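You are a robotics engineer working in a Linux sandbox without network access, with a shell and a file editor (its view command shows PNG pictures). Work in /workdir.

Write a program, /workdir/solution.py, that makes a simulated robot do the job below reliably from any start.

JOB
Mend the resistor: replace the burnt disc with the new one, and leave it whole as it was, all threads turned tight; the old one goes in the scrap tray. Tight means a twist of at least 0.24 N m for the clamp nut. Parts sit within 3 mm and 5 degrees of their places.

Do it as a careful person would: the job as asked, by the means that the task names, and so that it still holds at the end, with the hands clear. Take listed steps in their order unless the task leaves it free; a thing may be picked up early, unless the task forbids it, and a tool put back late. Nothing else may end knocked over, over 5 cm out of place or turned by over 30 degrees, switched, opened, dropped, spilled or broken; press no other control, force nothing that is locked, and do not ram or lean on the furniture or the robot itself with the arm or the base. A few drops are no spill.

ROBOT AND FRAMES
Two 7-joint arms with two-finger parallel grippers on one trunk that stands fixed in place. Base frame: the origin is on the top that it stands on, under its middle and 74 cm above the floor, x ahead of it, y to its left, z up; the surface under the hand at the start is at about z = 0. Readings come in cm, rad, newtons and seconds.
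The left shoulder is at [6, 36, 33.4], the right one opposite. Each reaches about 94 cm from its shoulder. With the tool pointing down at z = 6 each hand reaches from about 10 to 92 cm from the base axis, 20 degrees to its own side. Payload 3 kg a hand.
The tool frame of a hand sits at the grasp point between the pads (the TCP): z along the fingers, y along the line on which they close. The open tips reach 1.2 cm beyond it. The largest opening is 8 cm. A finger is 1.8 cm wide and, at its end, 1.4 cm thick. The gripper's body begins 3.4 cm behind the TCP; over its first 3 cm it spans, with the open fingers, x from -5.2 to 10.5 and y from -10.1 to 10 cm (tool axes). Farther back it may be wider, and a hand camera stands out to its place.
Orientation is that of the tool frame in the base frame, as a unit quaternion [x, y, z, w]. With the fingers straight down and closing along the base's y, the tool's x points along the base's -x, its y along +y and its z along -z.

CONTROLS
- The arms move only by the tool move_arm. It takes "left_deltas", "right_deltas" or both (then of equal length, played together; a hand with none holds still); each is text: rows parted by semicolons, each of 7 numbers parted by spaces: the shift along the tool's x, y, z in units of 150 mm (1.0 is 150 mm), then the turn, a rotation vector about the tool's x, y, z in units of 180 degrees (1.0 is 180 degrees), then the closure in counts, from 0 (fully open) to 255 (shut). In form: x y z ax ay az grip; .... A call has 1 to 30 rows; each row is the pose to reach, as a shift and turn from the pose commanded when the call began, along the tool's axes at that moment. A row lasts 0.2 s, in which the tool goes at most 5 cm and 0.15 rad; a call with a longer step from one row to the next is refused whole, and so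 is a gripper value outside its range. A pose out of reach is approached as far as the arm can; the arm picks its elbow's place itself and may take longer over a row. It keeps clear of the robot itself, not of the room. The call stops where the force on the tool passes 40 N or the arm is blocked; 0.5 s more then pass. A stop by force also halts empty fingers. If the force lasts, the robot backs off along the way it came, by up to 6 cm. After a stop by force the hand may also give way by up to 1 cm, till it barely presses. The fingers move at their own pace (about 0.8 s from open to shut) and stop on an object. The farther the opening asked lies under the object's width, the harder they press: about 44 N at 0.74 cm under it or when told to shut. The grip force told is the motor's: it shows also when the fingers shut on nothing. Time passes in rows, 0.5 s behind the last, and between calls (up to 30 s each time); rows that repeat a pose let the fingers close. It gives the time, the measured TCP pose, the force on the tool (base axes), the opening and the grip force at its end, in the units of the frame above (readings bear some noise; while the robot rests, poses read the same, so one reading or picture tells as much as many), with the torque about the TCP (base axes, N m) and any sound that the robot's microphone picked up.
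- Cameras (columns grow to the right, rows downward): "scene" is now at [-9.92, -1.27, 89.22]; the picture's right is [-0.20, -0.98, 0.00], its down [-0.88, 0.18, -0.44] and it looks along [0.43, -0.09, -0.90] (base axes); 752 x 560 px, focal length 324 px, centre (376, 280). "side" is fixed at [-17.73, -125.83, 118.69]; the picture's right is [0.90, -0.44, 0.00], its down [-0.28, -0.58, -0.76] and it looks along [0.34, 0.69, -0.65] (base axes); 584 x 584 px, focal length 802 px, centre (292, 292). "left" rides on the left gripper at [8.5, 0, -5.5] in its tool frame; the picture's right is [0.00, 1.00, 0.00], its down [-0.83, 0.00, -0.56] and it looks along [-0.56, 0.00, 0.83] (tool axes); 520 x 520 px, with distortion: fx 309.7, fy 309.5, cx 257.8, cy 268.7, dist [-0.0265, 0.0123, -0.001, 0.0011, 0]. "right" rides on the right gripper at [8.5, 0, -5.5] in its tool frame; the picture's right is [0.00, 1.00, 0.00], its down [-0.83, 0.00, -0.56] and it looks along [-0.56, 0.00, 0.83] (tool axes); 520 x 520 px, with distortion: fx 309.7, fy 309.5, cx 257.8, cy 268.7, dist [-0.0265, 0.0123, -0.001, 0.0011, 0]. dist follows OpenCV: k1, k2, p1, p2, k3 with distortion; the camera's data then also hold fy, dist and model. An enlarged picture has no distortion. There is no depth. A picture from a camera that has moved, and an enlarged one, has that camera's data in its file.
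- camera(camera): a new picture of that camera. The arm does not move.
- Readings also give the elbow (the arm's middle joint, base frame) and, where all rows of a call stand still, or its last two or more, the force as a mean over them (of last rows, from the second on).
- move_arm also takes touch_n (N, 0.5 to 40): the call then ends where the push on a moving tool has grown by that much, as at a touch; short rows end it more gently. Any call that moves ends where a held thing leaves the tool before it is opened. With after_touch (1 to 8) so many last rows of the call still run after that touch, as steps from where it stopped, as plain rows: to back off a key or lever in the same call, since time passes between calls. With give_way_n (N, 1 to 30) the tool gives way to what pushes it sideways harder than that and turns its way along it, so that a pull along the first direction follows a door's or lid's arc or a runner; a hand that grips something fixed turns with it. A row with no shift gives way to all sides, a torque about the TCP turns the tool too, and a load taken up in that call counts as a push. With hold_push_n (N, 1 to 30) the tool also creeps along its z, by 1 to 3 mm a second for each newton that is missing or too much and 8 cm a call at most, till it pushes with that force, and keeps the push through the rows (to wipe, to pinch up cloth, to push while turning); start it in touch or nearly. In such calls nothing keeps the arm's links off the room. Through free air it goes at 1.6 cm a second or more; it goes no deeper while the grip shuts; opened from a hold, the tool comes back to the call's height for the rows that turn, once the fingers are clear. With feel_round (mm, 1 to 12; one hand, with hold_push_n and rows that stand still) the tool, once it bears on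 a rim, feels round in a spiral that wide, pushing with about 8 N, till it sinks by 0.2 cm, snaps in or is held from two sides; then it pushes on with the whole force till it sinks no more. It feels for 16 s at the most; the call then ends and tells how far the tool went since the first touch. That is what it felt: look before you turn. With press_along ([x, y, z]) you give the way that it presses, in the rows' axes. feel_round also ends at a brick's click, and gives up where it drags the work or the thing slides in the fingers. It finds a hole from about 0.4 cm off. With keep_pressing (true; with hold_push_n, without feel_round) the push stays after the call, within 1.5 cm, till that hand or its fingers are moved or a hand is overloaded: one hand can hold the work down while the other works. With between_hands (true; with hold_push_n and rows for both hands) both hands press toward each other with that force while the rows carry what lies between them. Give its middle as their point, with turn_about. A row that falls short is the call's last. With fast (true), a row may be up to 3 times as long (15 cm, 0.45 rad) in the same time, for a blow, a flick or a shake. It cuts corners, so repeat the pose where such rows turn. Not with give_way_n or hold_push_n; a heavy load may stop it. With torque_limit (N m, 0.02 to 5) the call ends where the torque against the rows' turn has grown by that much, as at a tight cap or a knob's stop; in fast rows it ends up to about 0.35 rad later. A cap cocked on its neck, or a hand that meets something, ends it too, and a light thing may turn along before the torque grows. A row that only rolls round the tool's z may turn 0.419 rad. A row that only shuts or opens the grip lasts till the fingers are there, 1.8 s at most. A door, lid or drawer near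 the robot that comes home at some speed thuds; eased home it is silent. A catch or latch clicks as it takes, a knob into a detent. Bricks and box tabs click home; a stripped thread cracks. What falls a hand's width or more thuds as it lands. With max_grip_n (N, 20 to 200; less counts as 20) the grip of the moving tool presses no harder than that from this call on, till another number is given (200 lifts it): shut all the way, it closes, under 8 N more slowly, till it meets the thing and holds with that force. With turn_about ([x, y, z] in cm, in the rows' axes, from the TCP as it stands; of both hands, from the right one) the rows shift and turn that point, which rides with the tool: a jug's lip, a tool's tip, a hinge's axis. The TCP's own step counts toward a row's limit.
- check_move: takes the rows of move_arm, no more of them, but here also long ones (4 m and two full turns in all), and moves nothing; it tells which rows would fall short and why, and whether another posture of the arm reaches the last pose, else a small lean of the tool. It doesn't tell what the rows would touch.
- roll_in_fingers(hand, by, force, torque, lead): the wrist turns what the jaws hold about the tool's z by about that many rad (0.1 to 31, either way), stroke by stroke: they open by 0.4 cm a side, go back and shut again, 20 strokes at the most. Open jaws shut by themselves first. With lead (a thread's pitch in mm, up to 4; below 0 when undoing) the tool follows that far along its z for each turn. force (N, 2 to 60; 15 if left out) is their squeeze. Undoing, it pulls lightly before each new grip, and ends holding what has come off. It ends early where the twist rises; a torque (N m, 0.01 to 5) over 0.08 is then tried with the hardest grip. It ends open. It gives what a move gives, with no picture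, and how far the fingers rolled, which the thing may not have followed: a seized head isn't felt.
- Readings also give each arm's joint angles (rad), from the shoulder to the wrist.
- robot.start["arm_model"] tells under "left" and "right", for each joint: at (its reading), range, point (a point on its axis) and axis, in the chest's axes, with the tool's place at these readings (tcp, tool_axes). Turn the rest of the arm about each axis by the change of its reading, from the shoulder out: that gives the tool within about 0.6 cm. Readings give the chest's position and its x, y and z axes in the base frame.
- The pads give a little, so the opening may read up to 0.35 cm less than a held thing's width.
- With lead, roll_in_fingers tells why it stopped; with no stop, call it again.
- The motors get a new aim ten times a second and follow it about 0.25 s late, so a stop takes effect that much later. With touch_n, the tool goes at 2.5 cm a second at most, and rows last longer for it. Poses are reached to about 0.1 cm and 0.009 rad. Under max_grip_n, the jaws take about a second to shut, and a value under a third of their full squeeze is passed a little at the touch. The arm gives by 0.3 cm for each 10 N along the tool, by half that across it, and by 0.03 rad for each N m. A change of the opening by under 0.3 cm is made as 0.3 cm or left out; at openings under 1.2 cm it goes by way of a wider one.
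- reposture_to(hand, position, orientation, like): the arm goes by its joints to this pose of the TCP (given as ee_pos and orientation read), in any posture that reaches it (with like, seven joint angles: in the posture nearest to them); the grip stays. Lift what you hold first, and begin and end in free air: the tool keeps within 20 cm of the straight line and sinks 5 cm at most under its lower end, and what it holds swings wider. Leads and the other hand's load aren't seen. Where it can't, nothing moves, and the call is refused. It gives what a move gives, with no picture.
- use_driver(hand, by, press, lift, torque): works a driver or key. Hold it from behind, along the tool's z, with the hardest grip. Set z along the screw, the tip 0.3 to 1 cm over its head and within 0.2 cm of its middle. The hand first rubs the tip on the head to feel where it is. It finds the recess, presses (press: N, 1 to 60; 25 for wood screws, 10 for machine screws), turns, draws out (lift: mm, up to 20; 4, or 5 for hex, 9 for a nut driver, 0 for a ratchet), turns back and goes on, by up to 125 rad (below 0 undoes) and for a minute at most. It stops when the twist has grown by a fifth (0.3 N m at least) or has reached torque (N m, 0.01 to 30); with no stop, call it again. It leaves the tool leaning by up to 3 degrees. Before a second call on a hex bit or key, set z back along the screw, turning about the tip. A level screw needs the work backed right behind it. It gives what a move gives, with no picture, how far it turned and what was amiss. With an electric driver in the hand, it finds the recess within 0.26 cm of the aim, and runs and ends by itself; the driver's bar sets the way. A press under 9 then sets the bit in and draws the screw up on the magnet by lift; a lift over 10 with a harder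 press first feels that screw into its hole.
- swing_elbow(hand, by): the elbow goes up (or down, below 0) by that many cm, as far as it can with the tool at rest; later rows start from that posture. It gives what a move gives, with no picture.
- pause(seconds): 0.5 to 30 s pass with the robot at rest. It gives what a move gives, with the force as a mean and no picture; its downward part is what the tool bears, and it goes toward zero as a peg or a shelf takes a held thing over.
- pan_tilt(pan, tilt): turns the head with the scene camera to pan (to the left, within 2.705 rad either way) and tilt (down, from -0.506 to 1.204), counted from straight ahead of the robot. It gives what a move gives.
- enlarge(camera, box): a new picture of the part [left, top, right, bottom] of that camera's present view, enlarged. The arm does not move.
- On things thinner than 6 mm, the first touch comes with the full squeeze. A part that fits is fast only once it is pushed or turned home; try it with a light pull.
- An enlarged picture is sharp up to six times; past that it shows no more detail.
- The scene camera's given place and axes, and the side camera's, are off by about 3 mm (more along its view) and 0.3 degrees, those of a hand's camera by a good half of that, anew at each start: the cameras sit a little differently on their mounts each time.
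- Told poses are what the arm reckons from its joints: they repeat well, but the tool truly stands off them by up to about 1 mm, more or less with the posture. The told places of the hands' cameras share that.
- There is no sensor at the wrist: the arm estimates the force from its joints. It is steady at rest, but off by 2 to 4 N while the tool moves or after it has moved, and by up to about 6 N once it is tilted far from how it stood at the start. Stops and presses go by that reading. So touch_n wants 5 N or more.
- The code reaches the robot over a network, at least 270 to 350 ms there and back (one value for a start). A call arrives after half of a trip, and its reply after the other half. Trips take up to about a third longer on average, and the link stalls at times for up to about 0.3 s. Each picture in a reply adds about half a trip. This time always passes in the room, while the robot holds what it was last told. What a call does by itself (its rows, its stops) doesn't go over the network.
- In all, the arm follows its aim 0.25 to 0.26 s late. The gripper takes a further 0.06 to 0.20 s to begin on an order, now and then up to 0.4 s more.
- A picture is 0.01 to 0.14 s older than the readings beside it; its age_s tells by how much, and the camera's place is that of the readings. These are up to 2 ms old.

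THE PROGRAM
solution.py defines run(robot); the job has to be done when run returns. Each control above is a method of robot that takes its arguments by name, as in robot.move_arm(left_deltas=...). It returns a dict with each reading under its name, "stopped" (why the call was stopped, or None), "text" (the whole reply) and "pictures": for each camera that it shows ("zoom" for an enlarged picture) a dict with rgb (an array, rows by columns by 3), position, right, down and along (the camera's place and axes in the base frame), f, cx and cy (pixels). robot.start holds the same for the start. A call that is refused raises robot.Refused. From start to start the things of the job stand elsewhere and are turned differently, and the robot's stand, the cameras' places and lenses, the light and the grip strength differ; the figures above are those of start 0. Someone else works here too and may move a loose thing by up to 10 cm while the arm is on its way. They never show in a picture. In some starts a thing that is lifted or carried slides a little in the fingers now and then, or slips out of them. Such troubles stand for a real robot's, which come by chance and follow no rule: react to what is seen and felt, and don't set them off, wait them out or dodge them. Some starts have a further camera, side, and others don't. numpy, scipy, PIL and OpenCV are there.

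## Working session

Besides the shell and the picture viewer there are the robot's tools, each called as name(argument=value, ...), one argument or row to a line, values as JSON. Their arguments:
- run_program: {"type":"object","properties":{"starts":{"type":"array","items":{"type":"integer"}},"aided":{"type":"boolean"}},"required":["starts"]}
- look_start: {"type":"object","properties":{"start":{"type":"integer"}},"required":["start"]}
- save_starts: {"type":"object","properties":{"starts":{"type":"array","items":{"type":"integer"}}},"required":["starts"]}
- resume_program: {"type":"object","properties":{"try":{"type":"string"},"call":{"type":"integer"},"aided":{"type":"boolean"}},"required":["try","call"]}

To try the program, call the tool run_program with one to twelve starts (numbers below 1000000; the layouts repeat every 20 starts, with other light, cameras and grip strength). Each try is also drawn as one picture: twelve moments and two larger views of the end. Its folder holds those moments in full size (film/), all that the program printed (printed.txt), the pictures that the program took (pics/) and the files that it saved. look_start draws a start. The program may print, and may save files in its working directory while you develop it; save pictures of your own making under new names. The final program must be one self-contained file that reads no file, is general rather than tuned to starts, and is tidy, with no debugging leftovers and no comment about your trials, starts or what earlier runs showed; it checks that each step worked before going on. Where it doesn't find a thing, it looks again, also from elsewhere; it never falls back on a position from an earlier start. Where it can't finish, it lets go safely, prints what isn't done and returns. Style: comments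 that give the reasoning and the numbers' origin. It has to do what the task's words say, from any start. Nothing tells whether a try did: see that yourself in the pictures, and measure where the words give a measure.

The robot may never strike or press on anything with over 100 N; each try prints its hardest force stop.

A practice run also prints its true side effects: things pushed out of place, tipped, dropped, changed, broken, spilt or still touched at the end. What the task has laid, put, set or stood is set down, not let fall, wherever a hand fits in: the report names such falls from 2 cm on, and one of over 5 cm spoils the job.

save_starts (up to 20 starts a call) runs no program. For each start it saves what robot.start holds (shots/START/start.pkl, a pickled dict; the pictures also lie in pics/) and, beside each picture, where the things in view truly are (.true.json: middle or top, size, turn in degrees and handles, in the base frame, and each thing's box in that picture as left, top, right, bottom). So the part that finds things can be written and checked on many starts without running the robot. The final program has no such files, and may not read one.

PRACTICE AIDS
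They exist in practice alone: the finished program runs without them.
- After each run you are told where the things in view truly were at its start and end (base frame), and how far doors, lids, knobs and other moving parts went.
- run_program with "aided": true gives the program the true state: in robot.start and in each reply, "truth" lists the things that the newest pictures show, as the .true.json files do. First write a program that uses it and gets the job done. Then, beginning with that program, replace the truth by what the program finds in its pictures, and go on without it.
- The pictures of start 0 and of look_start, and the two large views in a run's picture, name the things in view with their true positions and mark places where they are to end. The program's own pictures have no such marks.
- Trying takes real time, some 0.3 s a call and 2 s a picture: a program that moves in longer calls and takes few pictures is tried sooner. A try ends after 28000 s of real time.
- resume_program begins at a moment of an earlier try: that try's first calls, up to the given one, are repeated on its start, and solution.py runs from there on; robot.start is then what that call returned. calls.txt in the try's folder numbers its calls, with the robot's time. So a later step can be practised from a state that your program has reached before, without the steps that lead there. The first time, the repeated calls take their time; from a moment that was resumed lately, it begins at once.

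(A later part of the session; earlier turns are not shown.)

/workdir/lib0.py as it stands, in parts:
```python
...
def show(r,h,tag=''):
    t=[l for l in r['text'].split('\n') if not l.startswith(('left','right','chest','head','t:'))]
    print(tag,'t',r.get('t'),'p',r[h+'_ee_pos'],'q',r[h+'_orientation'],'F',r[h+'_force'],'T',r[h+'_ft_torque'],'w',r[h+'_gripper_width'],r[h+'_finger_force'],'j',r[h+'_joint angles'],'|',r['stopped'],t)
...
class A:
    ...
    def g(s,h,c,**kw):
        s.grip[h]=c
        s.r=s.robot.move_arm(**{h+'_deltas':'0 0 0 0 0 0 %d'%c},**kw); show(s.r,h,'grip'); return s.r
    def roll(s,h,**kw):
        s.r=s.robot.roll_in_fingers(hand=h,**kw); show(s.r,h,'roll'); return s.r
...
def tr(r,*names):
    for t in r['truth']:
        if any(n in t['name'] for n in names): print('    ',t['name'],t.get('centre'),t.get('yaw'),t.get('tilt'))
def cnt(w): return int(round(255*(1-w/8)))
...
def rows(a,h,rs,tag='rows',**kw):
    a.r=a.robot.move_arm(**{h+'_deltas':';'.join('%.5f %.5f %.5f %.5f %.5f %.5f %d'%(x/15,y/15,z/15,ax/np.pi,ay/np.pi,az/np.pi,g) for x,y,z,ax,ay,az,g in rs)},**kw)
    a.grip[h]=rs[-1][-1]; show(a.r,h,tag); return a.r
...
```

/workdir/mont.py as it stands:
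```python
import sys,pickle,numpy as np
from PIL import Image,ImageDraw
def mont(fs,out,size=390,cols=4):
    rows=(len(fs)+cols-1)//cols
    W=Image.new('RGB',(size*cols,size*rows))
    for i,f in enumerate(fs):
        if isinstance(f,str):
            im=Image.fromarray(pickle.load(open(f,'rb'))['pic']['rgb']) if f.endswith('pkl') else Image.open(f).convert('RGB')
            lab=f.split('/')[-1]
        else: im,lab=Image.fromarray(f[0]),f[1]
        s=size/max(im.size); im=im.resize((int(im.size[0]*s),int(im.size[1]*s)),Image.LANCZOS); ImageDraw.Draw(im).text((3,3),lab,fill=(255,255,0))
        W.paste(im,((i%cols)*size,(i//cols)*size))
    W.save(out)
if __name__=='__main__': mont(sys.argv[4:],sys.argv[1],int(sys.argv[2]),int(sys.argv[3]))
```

```bash
cd /workdir; grep -n '151.6' runs/007_start0/calls.txt; cat lib0.py > solution.py; cat >> solution.py <<'EOF'
def run(robot):
    a=A(robot); h='right'; S=np.array([31,-5.5,0.])
    def st():
        r=robot.camera(camera='right'); tr(r,'nut','foot')
        return [t for t in r['truth'] if 'foot' in t['name']][0]['yaw']
    L=np.radians(288); o=cnt(4.2); b=np.radians(161)
    rows(a,h,[(0,0,0,0,0,-b*i/8,o) for i in range(1,9)]+[(0,0,0.05,0,0,-b,o)],'back')
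    for k in range(3):
        r=rows(a,h,[(0,0,0,0,0,0,255)]+[(0,0,0,0,0,L*i/13,255) for i in range(1,14)],'turn',max_grip_n=20)
        st()
        rows(a,h,[(0,0,0,0,0,0,o)]+[(0,0,0,0,0,-L*i/13,o) for i in range(1,14)]+[(0,0,0.1,0,0,-L,o)],'back')
    a.g(h,255,max_grip_n=200)
    n=0
    for k in range(15):
        rows(a,h,[(0,0,0,0,0,np.radians(18)*i/3,255) for i in range(1,4)],'step')
        show(robot.pause(seconds=0.5),h,'   pause')
        if abs(st()+91)>8: break
    a.g(h,o); st()
EOF
```

```text
60:60 151.6 s move_arm
```

resume_program(
  try="007_start0",
  call=60,
  aided=true,
)

```text
start 0: the program ran to its end; ended at 238 s after 58 calls; force stops 0; side effects: none; picture: runs/008_start0/film.png
truly, at the start (base frame, cm): blue disc middle [31.0, -5.5, 6.1], turned -90.0 degrees; cooling fin middle [31.0, -5.5, 7.9], turned -90.0 degrees; new disc middle [33.5, 28.3, 1.5], turned 18.0 degrees; cooling fin middle [31.0, -5.5, 11.5], turned -90.0 degrees; blue disc middle [31.0, -5.5, 13.3], turned -90.0 degrees; brass pressure plate middle [31.0, -5.5, 15.0], turned -90.0 degrees; clamp nut middle [31.0, -5.5, 16.5], turned -90.0 degrees; burnt disc middle [31.0, -5.5, 9.7], turned -90.0 degrees; pulse scrap top [33.0, -34.5, 0.4], turned -90.0 degrees; leaflet middle [58.9, -15.3, 13.3], turned -86.0 degrees; scrap tray middle [33.0, -34.5, 1.5], turned -90.0 degrees
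truly, at the end (base frame, cm): blue disc middle [31.1, -5.5, 6.1], turned -91.0 degrees; cooling fin middle [31.1, -5.5, 7.9], turned -91.0 degrees; new disc middle [33.5, 28.3, 1.5], turned 18.0 degrees; cooling fin middle [31.1, -5.5, 11.5], turned -91.0 degrees; blue disc middle [31.1, -5.5, 13.3], turned -91.0 degrees; brass pressure plate middle [31.1, -5.5, 15.0], turned -91.0 degrees; clamp nut middle [31.1, -5.5, 16.5], turned -180.0 degrees; burnt disc middle [31.1, -5.5, 9.7], turned -91.0 degrees; pulse scrap top [33.0, -34.5, 0.4], turned -90.0 degrees; resistor foot middle [31.1, -5.5, 8.5], turned -91.0 degrees; leaflet middle [58.9, -15.3, 13.3], turned -86.0 degrees; scrap tray middle [33.0, -34.5, 1.5], turned -90.0 degrees; spares dish middle [33.5, 28.3, 0.8], turned -72.0 degrees
05, -5.47, 16.94] q [-0.145, 0.989, 0.0, -0.001] F [0.6, 0.2, -2.6] T [0.12, 0.05, 0.11] w 3.4 44.5 j [0.454, -0.166, 0.454, 2.733, 0.136, 0.564, 0.496] | None []
   pause t 221.4 p [31.06, -5.47, 16.94] q [-0.145, 0.989, -0.001, 0.0] F [0.6, 0.2, -2.6] T [0.16, 0.02, 0.11] w 3.4 43.8 j [0.454, -0.166, 0.454, 2.733, 0.136, 0.562, 0.496] | None []
     clamp nut [31.1, -5.5, 16.6] -108.0 0
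     resistor foot [31.1, -5.5, 8.5] -91.0 0
step t 223.5 p [31.06, -5.47, 16.94] q [0.011, 1.0, 0.0, 0.0] F [-0.2, 1.9, -3.5] T [-0.05, -0.14, 0.16] w 3.4 43.4 j [0.417, -0.169, 0.492, 2.733, 0.148, 0.562, 0.799] | None []
   pause t 224.8 p [31.06, -5.47, 16.94] q [0.011, 1.0, 0.0, 0.0] F [0.2, 2.9, -4.3] T [-0.09, -0.06, 0.13] w 3.4 44.2 j [0.417, -0.169, 0.492, 2.735, 0.148, 0.562, 0.799] | None []
     clamp nut [31.1, -5.5, 16.6] -126.0 0
     resistor foot [31.1, -5.5, 8.5] -91.0 0
step t 226.9 p [31.07, -5.47, 16.93] q [0.168, 0.986, 0.0, 0.0] F [0.8, 1.4, -2.6] T [0.11, 0.0, 0.15] w 3.4 43.9 j [0.38, -0.173, 0.532, 2.733, 0.162, 0.564, 1.103] | None []
   pause t 228.3 p [31.07, -5.47, 16.93] q [0.167, 0.986, 0.0, 0.0] F [1.4, 1.1, -2.7] T [0.13, 0.0, 0.17] w 3.4 43.9 j [0.38, -0.173, 0.531, 2.733, 0.162, 0.564, 1.101] | None []
     clamp nut [31.1, -5.5, 16.6] -143.0 0
     resistor foot [31.1, -5.5, 8.5] -91.0 0
step t 230.5 p [31.07, -5.46, 16.93] q [0.319, 0.948, 0.0, 0.0] F [0.3, 2.2, -5.1] T [0.24, -0.13, 0.02] w 3.4 43.9 j [0.342, -0.176, 0.572, 2.733, 0.178, 0.565, 1.407] | None []
   pause t 231.9 p [31.07, -5.46, 16.93] q [0.319, 0.948, 0.0, 0.0] F [0.0, 0.8, -3.6] T [0.21, -0.19, -0.03] w 3.4 44.4 j [0.342, -0.176, 0.572, 2.733, 0.178, 0.565, 1.407] | None []
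     clamp nut [31.1, -5.5, 16.5] -162.0 0
     resistor foot [31.1, -5.5, 8.5] -91.0 0
step t 233.9 p [31.07, -5.47, 16.93] q [0.462, 0.887, 0.0, 0.0] F [-0.8, 0.2, -3.2] T [0.18, -0.33, 0.04] w 3.4 43.8 j [0.304, -0.182, 0.613, 2.731, 0.194, 0.567, 1.705] | None []
   pause t 235.3 p [31.07, -5.47, 16.93] q [0.462, 0.887, 0.0, 0.0] F [0.6, 1.5, -5.3] T [0.21, -0.17, -0.03] w 3.4 44.1 j [0.304, -0.182, 0.613, 2.733, 0.194, 0.565, 1.705] | None []
     clamp nut [31.1, -5.5, 16.5] -180.0 0
     resistor foot [31.1, -5.5, 8.5] -91.0 0
grip t 237.8 p [31.07, -5.46, 17.02] q [0.462, 0.887, 0.0, 0.0] F [-0.6, 0.9, -1.3] T [0.08, -0.23, 0.03] w 4.2 0.0 j [0.304, -0.183, 0.613, 2.731, 0.195, 0.569, 1.705] | None []
     clamp nut [31.1, -5.5, 16.5] -180.0 0
     resistor foot [31.1, -5.5, 8.5] -91.0 0
```

```bash
cd /workdir; sed -e 's/; the commanded pose.*//' -e 's/ j \[[^]]* \(-*[0-9.]*\)\]/ j7 \1/' runs/008*/printed.txt | grep -v 'foot \[31.., -5.5, 8.5\] -91.0 0' | sed -e 's/ q \[[^]]*\]//' | head -34; tail -2 runs/008*/calls.txt
cat lib0.py > solution.py; cat >> solution.py <<'EOF'
def run(robot):
    a=A(robot); h='right'; S=np.array([31,-5.5,0.])
    def st():
        r=robot.camera(camera='right'); tr(r,'nut','foot')
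        return [t for t in r['truth'] if 'foot' in t['name']][0]['yaw']
    L=np.radians(216); o=cnt(4.2)
    rows(a,h,[(0,0,0,0,0,-L*i/10,o) for i in range(1,11)]+[(0,0,0.1,0,0,-L,o)],'back')
    a.g(h,255,max_grip_n=200)
    for k in range(18):
        rows(a,h,[(0,0,0,0,0,np.radians(10)*i/2,255) for i in range(1,3)],'step')
        if abs(st()+91)>12: break
    a.g(h,o); st()
EOF
```

```text
back t 154.3 p [31.03, -5.42, 17.32] F [0.2, 0.1, -0.8] T [0.26, -0.23, 0.05] w 4.2 0.1 j7 -2.873 | None []
turn t 159.3 p [31.02, -5.45, 17.23] F [1.1, 2.5, -2.8] T [0.07, -0.15, 0.15] w 3.36 16.2 j7 2.007 | None []
     clamp nut [31.1, -5.5, 16.8] -54.0 0
back t 164.0 p [31.0, -5.5, 17.26] F [-0.8, 1.4, -0.8] T [0.13, -0.23, 0.17] w 4.16 0.1 j7 -2.878 | None []
turn t 168.3 p [31.06, -5.52, 17.25] F [-1.4, 0.6, -0.5] T [0.2, -0.27, 0.11] w 3.36 17.0 j7 2.005 | None []
     clamp nut [31.1, -5.5, 16.7] 18.0 0
back t 173.1 p [31.03, -5.49, 17.21] F [-0.2, 0.4, 0.0] T [0.13, -0.18, 0.23] w 4.16 0.1 j7 -2.873 | None []
turn t 177.3 p [31.07, -5.47, 17.12] F [0.3, -0.8, 0.2] T [0.35, -0.23, 0.17] w 3.36 16.5 j7 2.012 | None []
     clamp nut [31.1, -5.5, 16.6] 90.0 0
back t 182.7 p [31.06, -5.47, 16.99] F [0.2, -0.1, 1.3] T [0.12, -0.02, 0.17] w 4.16 0.1 j7 -2.883 | None []
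grip t 184.1 p [31.06, -5.46, 17.0] F [-0.5, 0.2, 1.2] T [0.14, -0.04, 0.18] w 3.4 43.6 j7 -2.882 | None []
step t 185.7 p [31.06, -5.46, 16.99] F [0.5, 0.1, -1.7] T [0.2, -0.07, 0.05] w 3.4 44.4 j7 -2.571 | None []
   pause t 187.0 p [31.06, -5.46, 16.99] F [0.7, 0.0, -1.8] T [0.17, -0.07, 0.02] w 3.4 43.7 j7 -2.573 | None []
     clamp nut [31.1, -5.5, 16.6] 72.0 0
step t 189.1 p [31.06, -5.46, 16.98] F [-0.4, 0.0, -0.4] T [0.23, -0.1, 0.2] w 3.4 44.2 j7 -2.26 | None []
   pause t 190.5 p [31.06, -5.46, 16.98] F [-0.3, -0.2, -0.4] T [0.22, -0.12, 0.21] w 3.4 44.0 j7 -2.262 | None []
     clamp nut [31.1, -5.5, 16.6] 54.0 0
step t 192.5 p [31.06, -5.46, 16.98] F [-0.2, -0.3, 0.4] T [0.25, -0.13, -0.03] w 3.4 44.0 j7 -1.955 | None []
   pause t 193.9 p [31.06, -5.46, 16.98] F [-0.1, -0.2, 0.4] T [0.26, -0.14, -0.02] w 3.4 44.0 j7 -1.955 | None []
     clamp nut [31.1, -5.5, 16.6] 36.0 0
step t 195.8 p [31.06, -5.46, 16.97] F [0.0, -1.1, -0.1] T [0.15, -0.16, 0.12] w 3.4 44.5 j7 -1.644 | None []
   pause t 197.2 p [31.06, -5.46, 16.97] F [0.0, -1.4, 0.4] T [0.14, -0.15, 0.04] w 3.4 43.8 j7 -1.644 | None []
     clamp nut [31.1, -5.5, 16.6] 18.0 0
step t 199.9 p [31.06, -5.46, 16.97] F [0.1, 0.5, 0.0] T [0.15, -0.16, 0.13] w 3.4 44.3 j7 -1.337 | None []
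   pause t 201.3 p [31.06, -5.46, 16.97] F [-0.3, 0.1, 0.0] T [0.14, -0.18, 0.19] w 3.4 43.8 j7 -1.337 | None []
     clamp nut [31.1, -5.5, 16.6] 0.0 0
step t 203.4 p [31.06, -5.46, 16.96] F [0.7, 1.6, -3.2] T [0.08, -0.17, 0.04] w 3.4 44.1 j7 -1.026 | None []
   pause t 204.8 p [31.05, -5.46, 16.96] F [1.3, 1.7, -3.9] T [0.04, -0.07, 0.03] w 3.4 44.1 j7 -1.026 | None []
     clamp nut [31.1, -5.5, 16.6] -18.0 0
step t 206.7 p [31.05, -5.46, 16.96] F [0.0, 0.9, -4.2] T [0.08, -0.08, 0.16] w 3.4 44.0 j7 -0.726 | None []
   pause t 208.1 p [31.05, -5.46, 16.96] F [0.3, 1.0, -4.5] T [0.09, -0.05, 0.18] w 3.4 44.2 j7 -0.728 | None []
     clamp nut [31.1, -5.5, 16.6] -36.0 0
step t 210.1 p [31.06, -5.47, 16.95] F [-1.1, 0.7, -2.6] T [0.02, -0.23, 0.05] w 3.4 44.0 j7 -0.421 | None []
   pause t 211.4 p [31.06, -5.47, 16.95] F [0.3, 1.2, -4.0] T [0.0, -0.18, 0.04] w 3.4 44.1 j7 -0.422 | None []
117 237.8 s move_arm
118 238.2 s camera
```

resume_program(
  try="008_start0",
  call=117,
  aided=true,
)

```text
start 0: the program ran to its end; ended at 263 s after 24 calls; force stops 0; side effects: none; picture: runs/009_start0/film.png
truly, at the start (base frame, cm): blue disc middle [31.0, -5.5, 6.1], turned -90.0 degrees; cooling fin middle [31.0, -5.5, 7.9], turned -90.0 degrees; new disc middle [33.5, 28.3, 1.5], turned 18.0 degrees; cooling fin middle [31.0, -5.5, 11.5], turned -90.0 degrees; blue disc middle [31.0, -5.5, 13.3], turned -90.0 degrees; brass pressure plate middle [31.0, -5.5, 15.0], turned -90.0 degrees; clamp nut middle [31.0, -5.5, 16.5], turned -90.0 degrees; burnt disc middle [31.0, -5.5, 9.7], turned -90.0 degrees; pulse scrap top [33.0, -34.5, 0.4], turned -90.0 degrees; leaflet middle [58.9, -15.3, 13.3], turned -86.0 degrees; scrap tray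 middle [33.0, -34.5, 1.5], turned -90.0 degrees
truly, at the end (base frame, cm): blue disc middle [31.0, -5.5, 6.1], turned -106.0 degrees; cooling fin middle [31.0, -5.5, 7.9], turned -106.0 degrees; new disc middle [33.5, 28.3, 1.5], turned 18.0 degrees; cooling fin middle [31.0, -5.5, 11.5], turned -106.0 degrees; blue disc middle [31.0, -5.5, 13.3], turned -106.0 degrees; brass pressure plate middle [31.0, -5.5, 15.0], turned -106.0 degrees; clamp nut middle [31.0, -5.5, 16.5], turned 100.0 degrees; burnt disc middle [31.0, -5.5, 9.7], turned -106.0 degrees; pulse scrap top [33.0, -34.5, 0.4], turned -90.0 degrees; resistor foot middle [31.0, -5.5, 8.5], turned -106.0 degrees; leaflet middle [58.9, -15.3, 13.3], turned -86.0 degrees; scrap tray middle [33.0, -34.5, 1.5], turned -90.0 degrees; spares dish middle [33.5, 28.3, 0.8], turned -72.0 degrees
6.5] 161.0 0
     resistor foot [31.1, -5.5, 8.5] -91.0 0
step t 247.7 p [31.05, -5.46, 16.96] q [0.911, -0.412, 0.002, 0.001] F [-1.6, -1.4, 2.4] T [0.17, -0.1, 0.39] w 3.32 43.4 j [0.663, -0.155, 0.232, 2.735, 0.061, 0.559, -1.45] | None []
     clamp nut [31.1, -5.4, 16.5] 151.0 0
     resistor foot [31.1, -5.4, 8.5] -91.0 0
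step t 249.5 p [31.05, -5.46, 16.95] q [0.871, -0.491, 0.002, 0.001] F [-0.5, 0.4, -0.4] T [0.23, -0.01, 0.36] w 3.3 43.4 j [0.646, -0.155, 0.251, 2.735, 0.066, 0.56, -1.278] | None []
     clamp nut [31.1, -5.4, 16.5] 144.0 0
     resistor foot [31.1, -5.4, 8.5] -91.0 0
step t 251.3 p [31.04, -5.44, 16.95] q [0.824, -0.567, 0.001, 0.001] F [0.3, 2.7, -0.2] T [-0.06, -0.1, 0.05] w 3.2 38.5 j [0.627, -0.155, 0.271, 2.733, 0.072, 0.56, -1.101] | None []
     clamp nut [31.1, -5.4, 16.5] 144.0 0
     resistor foot [31.1, -5.4, 8.5] -91.0 0
step t 253.2 p [31.04, -5.43, 16.95] q [0.775, -0.632, 0.0, 0.0] F [-0.6, -0.5, 3.3] T [0.21, 0.07, 0.58] w 3.18 37.8 j [0.613, -0.155, 0.286, 2.735, 0.084, 0.557, -0.949] | None []
     clamp nut [31.1, -5.4, 16.5] 137.0 0
     resistor foot [31.1, -5.4, 8.5] -91.0 0
step t 255.0 p [31.04, -5.48, 16.95] q [0.717, -0.697, 0.001, 0.0] F [0.6, 0.9, 1.0] T [-0.02, -0.11, 0.64] w 3.18 38.2 j [0.593, -0.157, 0.305, 2.735, 0.087, 0.559, -0.778] | None []
     clamp nut [31.1, -5.5, 16.5] 128.0 0
     resistor foot [31.1, -5.5, 8.5] -92.0 0
step t 256.8 p [31.05, -5.47, 16.95] q [-0.655, 0.755, -0.001, -0.001] F [-0.3, 0.9, 0.8] T [0.06, 0.08, 0.66] w 3.18 37.7 j [0.576, -0.159, 0.325, 2.735, 0.093, 0.56, -0.611] | None []
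     clamp nut [31.1, -5.5, 16.5] 118.0 0
     resistor foot [31.1, -5.5, 8.5] -92.0 0
step t 258.7 p [30.97, -5.47, 16.93] q [-0.584, 0.812, -0.001, 0.0] F [-1.6, -2.2, 3.4] T [0.78, 0.28, 0.66] w 3.18 38.6 j [0.557, -0.161, 0.346, 2.735, 0.098, 0.562, -0.433] | None []
     clamp nut [31.0, -5.5, 16.5] 109.0 0
     resistor foot [31.0, -5.5, 8.5] -98.0 0
step t 260.6 p [30.98, -5.46, 16.93] q [-0.51, 0.86, -0.002, 0.002] F [-2.9, 0.7, 1.2] T [0.23, -0.13, 0.57] w 3.2 38.9 j [0.539, -0.162, 0.367, 2.737, 0.101, 0.557, -0.257] | None []
     clamp nut [31.0, -5.5, 16.5] 100.0 0
     resistor foot [31.0, -5.5, 8.5] -106.0 0
grip t 262.4 p [31.04, -5.45, 16.94] q [-0.508, 0.862, 0.0, 0.001] F [-0.2, 0.2, 0.1] T [0.12, -0.25, 0.15] w 4.2 0.1 j [0.538, -0.161, 0.365, 2.737, 0.105, 0.557, -0.255] | None []
     clamp nut [31.0, -5.5, 16.5] 100.0 0
     resistor foot [31.0, -5.5, 8.5] -106.0 0
```

```bash
cd /workdir; sed -e 's/; the commanded pose.*//' -e 's/ j \[[^]]* \(-*[0-9.]*\)\]/ j7 \1/' runs/009*/printed.txt | sed -e 's/ q \[[^]]*\]//' | paste - - - | sed -e 's/  */ /g' -e 's/clamp//; s/resistor//'
```

```text
back t 240.9 p [31.04, -5.44, 16.97] F [0.3, 0.1, -0.6] T [0.3, -0.05, 0.15] w 4.2 0.3 j7 -1.955 | None []	grip t 242.6 p [31.04, -5.47, 16.96] F [0.3, 0.0, -0.4] T [0.32, -0.05, 0.08] w 3.32 44.0 j7 -1.951 | None []	step t 244.0 p [31.04, -5.47, 16.96] F [-0.1, -1.0, -0.1] T [0.05, -0.16, 0.22] w 3.32 43.3 j7 -1.785 | None []
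  nut [31.1, -5.5, 16.5] 170.0 0	  foot [31.1, -5.5, 8.5] -91.0 0	step t 245.8 p [31.04, -5.47, 16.96] F [0.3, 0.3, -0.2] T [0.19, 0.03, 0.21] w 3.32 43.8 j7 -1.618 | None []
  nut [31.1, -5.5, 16.5] 161.0 0	  foot [31.1, -5.5, 8.5] -91.0 0	step t 247.7 p [31.05, -5.46, 16.96] F [-1.6, -1.4, 2.4] T [0.17, -0.1, 0.39] w 3.32 43.4 j7 -1.45 | None []
  nut [31.1, -5.4, 16.5] 151.0 0	  foot [31.1, -5.4, 8.5] -91.0 0	step t 249.5 p [31.05, -5.46, 16.95] F [-0.5, 0.4, -0.4] T [0.23, -0.01, 0.36] w 3.3 43.4 j7 -1.278 | None []
  nut [31.1, -5.4, 16.5] 144.0 0	  foot [31.1, -5.4, 8.5] -91.0 0	step t 251.3 p [31.04, -5.44, 16.95] F [0.3, 2.7, -0.2] T [-0.06, -0.1, 0.05] w 3.2 38.5 j7 -1.101 | None []
  nut [31.1, -5.4, 16.5] 144.0 0	  foot [31.1, -5.4, 8.5] -91.0 0	step t 253.2 p [31.04, -5.43, 16.95] F [-0.6, -0.5, 3.3] T [0.21, 0.07, 0.58] w 3.18 37.8 j7 -0.949 | None []
  nut [31.1, -5.4, 16.5] 137.0 0	  foot [31.1, -5.4, 8.5] -91.0 0	step t 255.0 p [31.04, -5.48, 16.95] F [0.6, 0.9, 1.0] T [-0.02, -0.11, 0.64] w 3.18 38.2 j7 -0.778 | None []
  nut [31.1, -5.5, 16.5] 128.0 0	  foot [31.1, -5.5, 8.5] -92.0 0	step t 256.8 p [31.05, -5.47, 16.95] F [-0.3, 0.9, 0.8] T [0.06, 0.08, 0.66] w 3.18 37.7 j7 -0.611 | None []
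  nut [31.1, -5.5, 16.5] 118.0 0	  foot [31.1, -5.5, 8.5] -92.0 0	step t 258.7 p [30.97, -5.47, 16.93] F [-1.6, -2.2, 3.4] T [0.78, 0.28, 0.66] w 3.18 38.6 j7 -0.433 | None []
  nut [31.0, -5.5, 16.5] 109.0 0	  foot [31.0, -5.5, 8.5] -98.0 0	step t 260.6 p [30.98, -5.46, 16.93] F [-2.9, 0.7, 1.2] T [0.23, -0.13, 0.57] w 3.2 38.9 j7 -0.257 | None []
  nut [31.0, -5.5, 16.5] 100.0 0	  foot [31.0, -5.5, 8.5] -106.0 0	grip t 262.4 p [31.04, -5.45, 16.94] F [-0.2, 0.2, 0.1] T [0.12, -0.25, 0.15] w 4.2 0.1 j7 -0.255 | None []
  nut [31.0, -5.5, 16.5] 100.0 0	  foot [31.0, -5.5, 8.5] -106.0 0	
```

```bash
cd /workdir; cat lib0.py > solution.py; cat >> solution.py <<'EOF'
def run(robot):
    a=A(robot); h='right'; S=np.array([31,-5.5,0.])
    def st():
        r=robot.camera(camera='right'); T={t['name']:t for t in r['truth']}
        print('   nut',T['clamp nut']['yaw'],T['clamp nut']['centre'],'foot',T['resistor foot']['yaw'],'rel',T['clamp nut']['yaw']-T['resistor foot']['yaw'])
        return T['resistor foot']['yaw']
    L=np.radians(216); o=cnt(4.2)
    rows(a,h,[(0,0,0,0,0,-L*i/10,o) for i in range(1,11)]+[(0,0,0.1,0,0,-L,o)],'back',max_grip_n=200)
    for t in (0.3,0.38):
        a.roll(h,by=2.0,force=20,lead=1.25,torque=t); st()
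    a.g(h,255,max_grip_n=200)
    for k in range(12):
        r=rows(a,h,[(0,0,0,0,0,np.radians(10)*i/3,255) for i in range(1,4)],'step',hold_push_n=20,keep_pressing=True)
        if abs(st()+91)>15 or 'crack' in r['text']: break
    a.g(h,o); st()
EOF
```

```text
(no output)
```

resume_program(
  try="008_start0",
  call=117,
  aided=true,
)

```text
start 0: the program ran to its end; ended at 299 s after 32 calls; force stops 0; side effects: pulse plate is still touched; picture: runs/010_start0/film.png
truly, at the start (base frame, cm): blue disc middle [31.0, -5.5, 6.1], turned -90.0 degrees; cooling fin middle [31.0, -5.5, 7.9], turned -90.0 degrees; new disc middle [33.5, 28.3, 1.5], turned 18.0 degrees; cooling fin middle [31.0, -5.5, 11.5], turned -90.0 degrees; blue disc middle [31.0, -5.5, 13.3], turned -90.0 degrees; brass pressure plate middle [31.0, -5.5, 15.0], turned -90.0 degrees; clamp nut middle [31.0, -5.5, 16.5], turned -90.0 degrees; burnt disc middle [31.0, -5.5, 9.7], turned -90.0 degrees; pulse scrap top [33.0, -34.5, 0.4], turned -90.0 degrees; leaflet middle [58.9, -15.3, 13.3], turned -86.0 degrees; scrap tray middle [33.0, -34.5, 1.5], turned -90.0 degrees
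truly, at the end (base frame, cm): blue disc middle [31.0, -5.3, 6.1], turned -93.0 degrees; cooling fin middle [31.0, -5.3, 7.9], turned -93.0 degrees; new disc middle [33.5, 28.3, 1.5], turned 18.0 degrees; cooling fin middle [31.0, -5.3, 11.5], turned -94.0 degrees; blue disc middle [31.0, -5.3, 13.2], turned -94.0 degrees; brass pressure plate middle [31.0, -5.3, 14.9], turned -94.0 degrees; clamp nut middle [31.0, -5.3, 16.5], turned 31.0 degrees; burnt disc middle [31.0, -5.3, 9.7], turned -94.0 degrees; pulse scrap top [33.0, -34.5, 0.4], turned -90.0 degrees; resistor foot middle [31.0, -5.3, 8.5], turned -93.0 degrees; leaflet middle [58.9, -15.3, 13.3], turned -86.0 degrees; scrap tray middle [33.0, -34.5, 1.5], turned -90.0 degrees; spares dish middle [33.5, 28.3, 0.8], turned -72.0 degrees
 [0.639, -0.155, 0.257, 2.738, 0.07, 0.552, -1.194] | None []
   nut 116.0 [31.1, -5.4, 16.5] foot -91.0 rel 207.0
step t 280.1 p [31.04, -5.48, 16.87] q [0.801, -0.598, 0.002, -0.002] F [-4.4, -7.4, 20.9] T [0.27, 0.26, 0.89] w 3.22 44.3 j [0.623, -0.157, 0.276, 2.738, 0.075, 0.552, -1.026] | None []
   nut 106.0 [31.0, -5.4, 16.5] foot -91.0 rel 197.0
step t 282.1 p [30.97, -5.44, 16.87] q [0.748, -0.664, 0.001, -0.001] F [-8.6, -5.0, 20.9] T [0.37, 0.32, 1.02] w 3.22 43.8 j [0.609, -0.157, 0.291, 2.738, 0.082, 0.552, -0.862] | None []
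   nut 97.0 [31.0, -5.3, 16.5] foot -92.0 rel 189.0
step t 284.1 p [30.97, -5.41, 16.86] q [-0.688, 0.725, -0.003, 0.002] F [-7.3, -3.7, 21.7] T [0.34, 0.26, 0.96] w 3.24 44.0 j [0.592, -0.157, 0.311, 2.738, 0.082, 0.55, -0.689] | None []
   nut 88.0 [31.0, -5.3, 16.5] foot -93.0 rel 181.0
step t 286.2 p [31.0, -5.35, 16.82] q [-0.624, 0.782, -0.003, 0.003] F [-5.6, -2.0, 17.9] T [-0.25, -0.34, 0.79] w 3.28 44.3 j [0.576, -0.155, 0.328, 2.738, 0.084, 0.548, -0.518] | None []
   nut 81.0 [31.0, -5.3, 16.5] foot -93.0 rel 174.0
step t 288.1 p [31.0, -5.33, 16.78] q [-0.543, 0.84, -0.002, 0.001] F [-8.2, 0.8, 17.2] T [-0.24, -0.16, 0.22] w 3.32 44.5 j [0.559, -0.154, 0.347, 2.735, 0.091, 0.552, -0.325] | None []
   nut 71.0 [31.0, -5.3, 16.5] foot -93.0 rel 164.0
step t 290.2 p [31.0, -5.32, 16.78] q [-0.467, 0.884, -0.002, 0.001] F [-6.6, -0.8, 18.8] T [-0.13, -0.03, 0.51] w 3.32 43.7 j [0.541, -0.154, 0.365, 2.735, 0.096, 0.553, -0.152] | None []
   nut 61.0 [31.0, -5.3, 16.5] foot -93.0 rel 154.0
step t 292.3 p [31.0, -5.32, 16.77] q [-0.388, 0.921, -0.001, 0.002] F [-8.3, 2.1, 19.3] T [-0.09, -0.04, 0.52] w 3.32 44.2 j [0.525, -0.155, 0.382, 2.735, 0.103, 0.553, 0.017] | None []
   nut 51.0 [31.0, -5.3, 16.5] foot -93.0 rel 144.0
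step t 294.5 p [30.99, -5.32, 16.77] q [-0.308, 0.951, -0.001, 0.001] F [-6.9, 0.4, 21.2] T [0.06, -0.07, 0.51] w 3.32 44.3 j [0.508, -0.155, 0.4, 2.733, 0.108, 0.553, 0.185] | None []
   nut 41.0 [31.0, -5.3, 16.5] foot -93.0 rel 134.0
step t 296.6 p [31.0, -5.32, 16.77] q [-0.224, 0.975, -0.001, 0.001] F [-7.9, 1.6, 20.7] T [-0.09, 0.0, 0.5] w 3.32 44.0 j [0.492, -0.157, 0.417, 2.733, 0.113, 0.553, 0.356] | None []
   nut 31.0 [31.0, -5.3, 16.5] foot -93.0 rel 124.0
grip t 298.6 p [31.14, -5.5, 16.72] q [-0.22, 0.976, 0.005, 0.001] F [-3.2, -5.4, 19.0] T [0.27, 0.1, 0.23] w 4.16 0.1 j [0.492, -0.157, 0.41, 2.738, 0.133, 0.545, 0.34] | None []
   nut 31.0 [31.0, -5.3, 16.5] foot -93.0 rel 124.0
```

```bash
cd /workdir; sed -e 's/; the commanded pose.*//' -e 's/ j \[[^]]* \(-*[0-9.]*\)\]/ j7 \1/' runs/010*/printed.txt | sed -e 's/ q \[[^]]*\]//' | cut -c1-330
```

```text
back t 240.9 p [31.04, -5.44, 16.97] F [0.3, 0.1, -0.6] T [0.3, -0.05, 0.15] w 4.2 0.3 j7 -1.955 | None []
roll t 256.8 p [31.1, -5.49, 16.96] F [-0.8, 1.8, -1.4] T [-0.03, -0.19, 0.16] w 5.22 0.1 j7 -1.773 | the twist at the wrist rose to the torque asked for ['fingers rolled: 0.559', 'strokes: 2', 'stopped: the twist at the wrist rose to the torque asked for']
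   nut 151.0 [31.1, -5.5, 16.5] foot -91.0 rel 242.0
roll t 270.8 p [31.1, -5.5, 16.94] F [-0.8, 2.3, 0.4] T [-0.09, -0.26, 0.1] w 5.02 0.1 j7 -1.686 | the twist at the wrist rose to the torque asked for ['fingers rolled: 0.035', 'strokes: 2', 'stopped: the twist at the wrist rose to the torque asked for']
   nut 144.0 [31.1, -5.5, 16.5] foot -91.0 rel 235.0
grip t 272.7 p [31.1, -5.5, 16.94] F [0.2, 3.0, 0.4] T [0.12, -0.18, 0.1] w 3.24 44.1 j7 -1.684 | None []
step t 274.1 p [31.11, -5.52, 16.93] F [-5.5, -5.9, 19.9] T [0.11, 0.19, 0.65] w 3.22 44.0 j7 -1.532 | None []
   nut 136.0 [31.1, -5.5, 16.5] foot -91.0 rel 227.0
step t 276.1 p [31.1, -5.52, 16.93] F [-5.1, -6.9, 20.5] T [-0.1, -0.29, 0.66] w 3.22 44.4 j7 -1.363 | None []
   nut 126.0 [31.1, -5.5, 16.5] foot -91.0 rel 217.0
step t 278.1 p [31.09, -5.53, 16.91] F [-2.2, -4.9, 14.4] T [-0.1, -0.26, 0.54] w 3.22 44.4 j7 -1.194 | None []
   nut 116.0 [31.1, -5.4, 16.5] foot -91.0 rel 207.0
step t 280.1 p [31.04, -5.48, 16.87] F [-4.4, -7.4, 20.9] T [0.27, 0.26, 0.89] w 3.22 44.3 j7 -1.026 | None []
   nut 106.0 [31.0, -5.4, 16.5] foot -91.0 rel 197.0
step t 282.1 p [30.97, -5.44, 16.87] F [-8.6, -5.0, 20.9] T [0.37, 0.32, 1.02] w 3.22 43.8 j7 -0.862 | None []
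   nut 97.0 [31.0, -5.3, 16.5] foot -92.0 rel 189.0
step t 284.1 p [30.97, -5.41, 16.86] F [-7.3, -3.7, 21.7] T [0.34, 0.26, 0.96] w 3.24 44.0 j7 -0.689 | None []
   nut 88.0 [31.0, -5.3, 16.5] foot -93.0 rel 181.0
step t 286.2 p [31.0, -5.35, 16.82] F [-5.6, -2.0, 17.9] T [-0.25, -0.34, 0.79] w 3.28 44.3 j7 -0.518 | None []
   nut 81.0 [31.0, -5.3, 16.5] foot -93.0 rel 174.0
step t 288.1 p [31.0, -5.33, 16.78] F [-8.2, 0.8, 17.2] T [-0.24, -0.16, 0.22] w 3.32 44.5 j7 -0.325 | None []
   nut 71.0 [31.0, -5.3, 16.5] foot -93.0 rel 164.0
step t 290.2 p [31.0, -5.32, 16.78] F [-6.6, -0.8, 18.8] T [-0.13, -0.03, 0.51] w 3.32 43.7 j7 -0.152 | None []
   nut 61.0 [31.0, -5.3, 16.5] foot -93.0 rel 154.0
step t 292.3 p [31.0, -5.32, 16.77] F [-8.3, 2.1, 19.3] T [-0.09, -0.04, 0.52] w 3.32 44.2 j7 0.017 | None []
   nut 51.0 [31.0, -5.3, 16.5] foot -93.0 rel 144.0
step t 294.5 p [30.99, -5.32, 16.77] F [-6.9, 0.4, 21.2] T [0.06, -0.07, 0.51] w 3.32 44.3 j7 0.185 | None []
   nut 41.0 [31.0, -5.3, 16.5] foot -93.0 rel 134.0
step t 296.6 p [31.0, -5.32, 16.77] F [-7.9, 1.6, 20.7] T [-0.09, 0.0, 0.5] w 3.32 44.0 j7 0.356 | None []
   nut 31.0 [31.0, -5.3, 16.5] foot -93.0 rel 124.0
grip t 298.6 p [31.14, -5.5, 16.72] F [-3.2, -5.4, 19.0] T [0.27, 0.1, 0.23] w 4.16 0.1 j7 0.34 | None []
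   nut 31.0 [31.0, -5.3, 16.5] foot -93.0 rel 124.0
```

```bash
cd /workdir; python3 - <<'EOF'
import pickle,numpy as np,glob,cv2
for s in range(20):
    P=pickle.load(open(f'shots/{s}/start.pkl','rb'))['pictures']
    print(s,{c:(p['rgb'].shape[:2],p['f'],'dist' in p) for c,p in P.items()}) if s<6 else None
# circles seen from straight above: radial colour profiles
from scipy.ndimage import map_coordinates
def prof(f,C,z,ang,r0,r1):
    d=pickle.load(open(f,'rb')); p=d['pic']
    r=np.arange(r0,r1,0.02); out=[]
    P=np.stack([C[0]+r*np.cos(ang),C[1]+r*np.sin(ang),z+0*r],1)-p['position']
    uv=np.stack([p['cx']+p['f']*(P@p['right'])/(P@p['along']),p['cy']+p['f']*(P@p['down'])/(P@p['along'])],1)-.5
    c=np.stack([map_coordinates(p['rgb'][...,k].astype(float),[uv[:,1],uv[:,0]],order=1) for k in range(3)],1)
    g=np.linalg.norm(np.gradient(c,axis=0),axis=1)
    return [(round(r[i],2),int(g[i])) for i in range(1,len(r)-1) if g[i]>4 and g[i]>=g[i-1] and g[i]>g[i+1]]
R='runs/006_start0/'
for n,C,z in [('fin_put',(31,9.1),1.4),('disc_put',(20,6.1),2.2),('plate_put',(20,-2.9),1.2),('nut_put',(20,-11.9),1.9),('burnt_see',(31,-5.5),10.8)]:
    print(n)
    for a in range(4): print('  ',a*90,prof(R+n+'.pkl',C,z,a*np.pi/2,0.1,3.2))
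EOF
python3 mont.py tmp/a.png 520 3 runs/005_start0/nut{0,1,2}.pkl runs/006_start0/{nut_held,rod0}.pkl runs/006_start0/pics/130_side.png
```

```text
0 {'scene': ((560, 752), 324.2, False), 'right': ((520, 520), 309.7, True), 'left': ((520, 520), 309.7, True), 'side': ((584, 584), 802.3, False)}
1 {'scene': ((560, 752), 320.2, False), 'right': ((520, 520), 309.7, True), 'left': ((520, 520), 309.7, True), 'side': ((584, 584), 791.4, False)}
2 {'scene': ((560, 752), 356.3, False), 'right': ((520, 520), 309.7, True), 'left': ((520, 520), 309.7, True), 'side': ((584, 584), 728.6, False)}
3 {'scene': ((560, 752), 356.2, False), 'right': ((520, 520), 309.7, True), 'left': ((520, 520), 309.7, True), 'side': ((584, 584), 622.6, False)}
4 {'scene': ((560, 752), 298.5, False), 'right': ((520, 520), 309.7, True), 'left': ((520, 520), 309.7, True), 'side': ((584, 584), 599.4, False)}
5 {'scene': ((560, 752), 298.7, False), 'right': ((520, 520), 309.7, True), 'left': ((520, 520), 309.7, True), 'side': ((584, 584), 802.3, False)}
fin_put
   0 [(np.float64(0.4), 31), (np.float64(0.46), 56), (np.float64(2.66), 57)]
   90 [(np.float64(0.3), 24), (np.float64(0.46), 49), (np.float64(2.64), 47)]
   180 [(np.float64(0.54), 19), (np.float64(0.62), 58), (np.float64(2.82), 44)]
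   270 [(np.float64(0.64), 93), (np.float64(2.84), 68)]
disc_put
   0 [(np.float64(0.46), 43), (np.float64(2.0), 22), (np.float64(2.06), 12)]
   90 [(np.float64(0.54), 53), (np.float64(2.1), 21), (np.float64(2.2), 21)]
   180 [(np.float64(0.66), 85), (np.float64(2.22), 16), (np.float64(2.38), 19)]
   270 [(np.float64(0.48), 8), (np.float64(0.54), 45), (np.float64(2.1), 28), (np.float64(2.22), 27)]
plate_put
   0 [(np.float64(0.38), 34), (np.float64(1.84), 21)]
   90 [(np.float64(0.52), 31), (np.float64(2.02), 24)]
   180 [(np.float64(0.48), 10), (np.float64(0.74), 57), (np.float64(2.2), 20), (np.float64(2.8), 11)]
   270 [(np.float64(0.54), 42), (np.float64(2.02), 31)]
nut_put
   0 [(np.float64(0.28), 24), (np.float64(1.54), 38)]
   90 [(np.float64(0.38), 18), (np.float64(1.66), 23)]
   180 [(np.float64(0.58), 32), (np.float64(1.86), 10), (np.float64(2.62), 17), (np.float64(2.8), 4)]
   270 [(np.float64(0.42), 23), (np.float64(1.68), 38)]
burnt_see
   0 [(np.float64(0.16), 18), (np.float64(0.22), 8), (np.float64(0.34), 6), (np.float64(0.42), 14), (np.float64(0.56), 73), (np.float64(2.02), 5), (np.float64(2.14), 81), (np.float64(2.38), 61)]
   90 [(np.float64(0.8), 7), (np.float64(0.88), 4), (np.float64(0.94), 60), (np.float64(2.0), 4), (np.float64(2.1), 68), (np.float64(2.2), 4), (np.float64(2.26), 45)]
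   180 [(np.float64(0.26), 14), (np.float64(0.34), 10), (np.float64(0.46), 8), (np.float64(0.54), 20), (np.float64(0.68), 76), (np.float64(2.18), 7), (np.float64(2.28), 69), (np.float64(2.54), 53), (np.float64(2.8), 6), (np.float64(3.16), 10)]
   270 [(np.float64(0.22), 14), (np.float64(0.28), 25), (np.float64(0.58), 38), (np.float64(0.66), 14), (np.float64(2.2), 6), (np.float64(2.32), 102), (np.float64(2.68), 33)]
```

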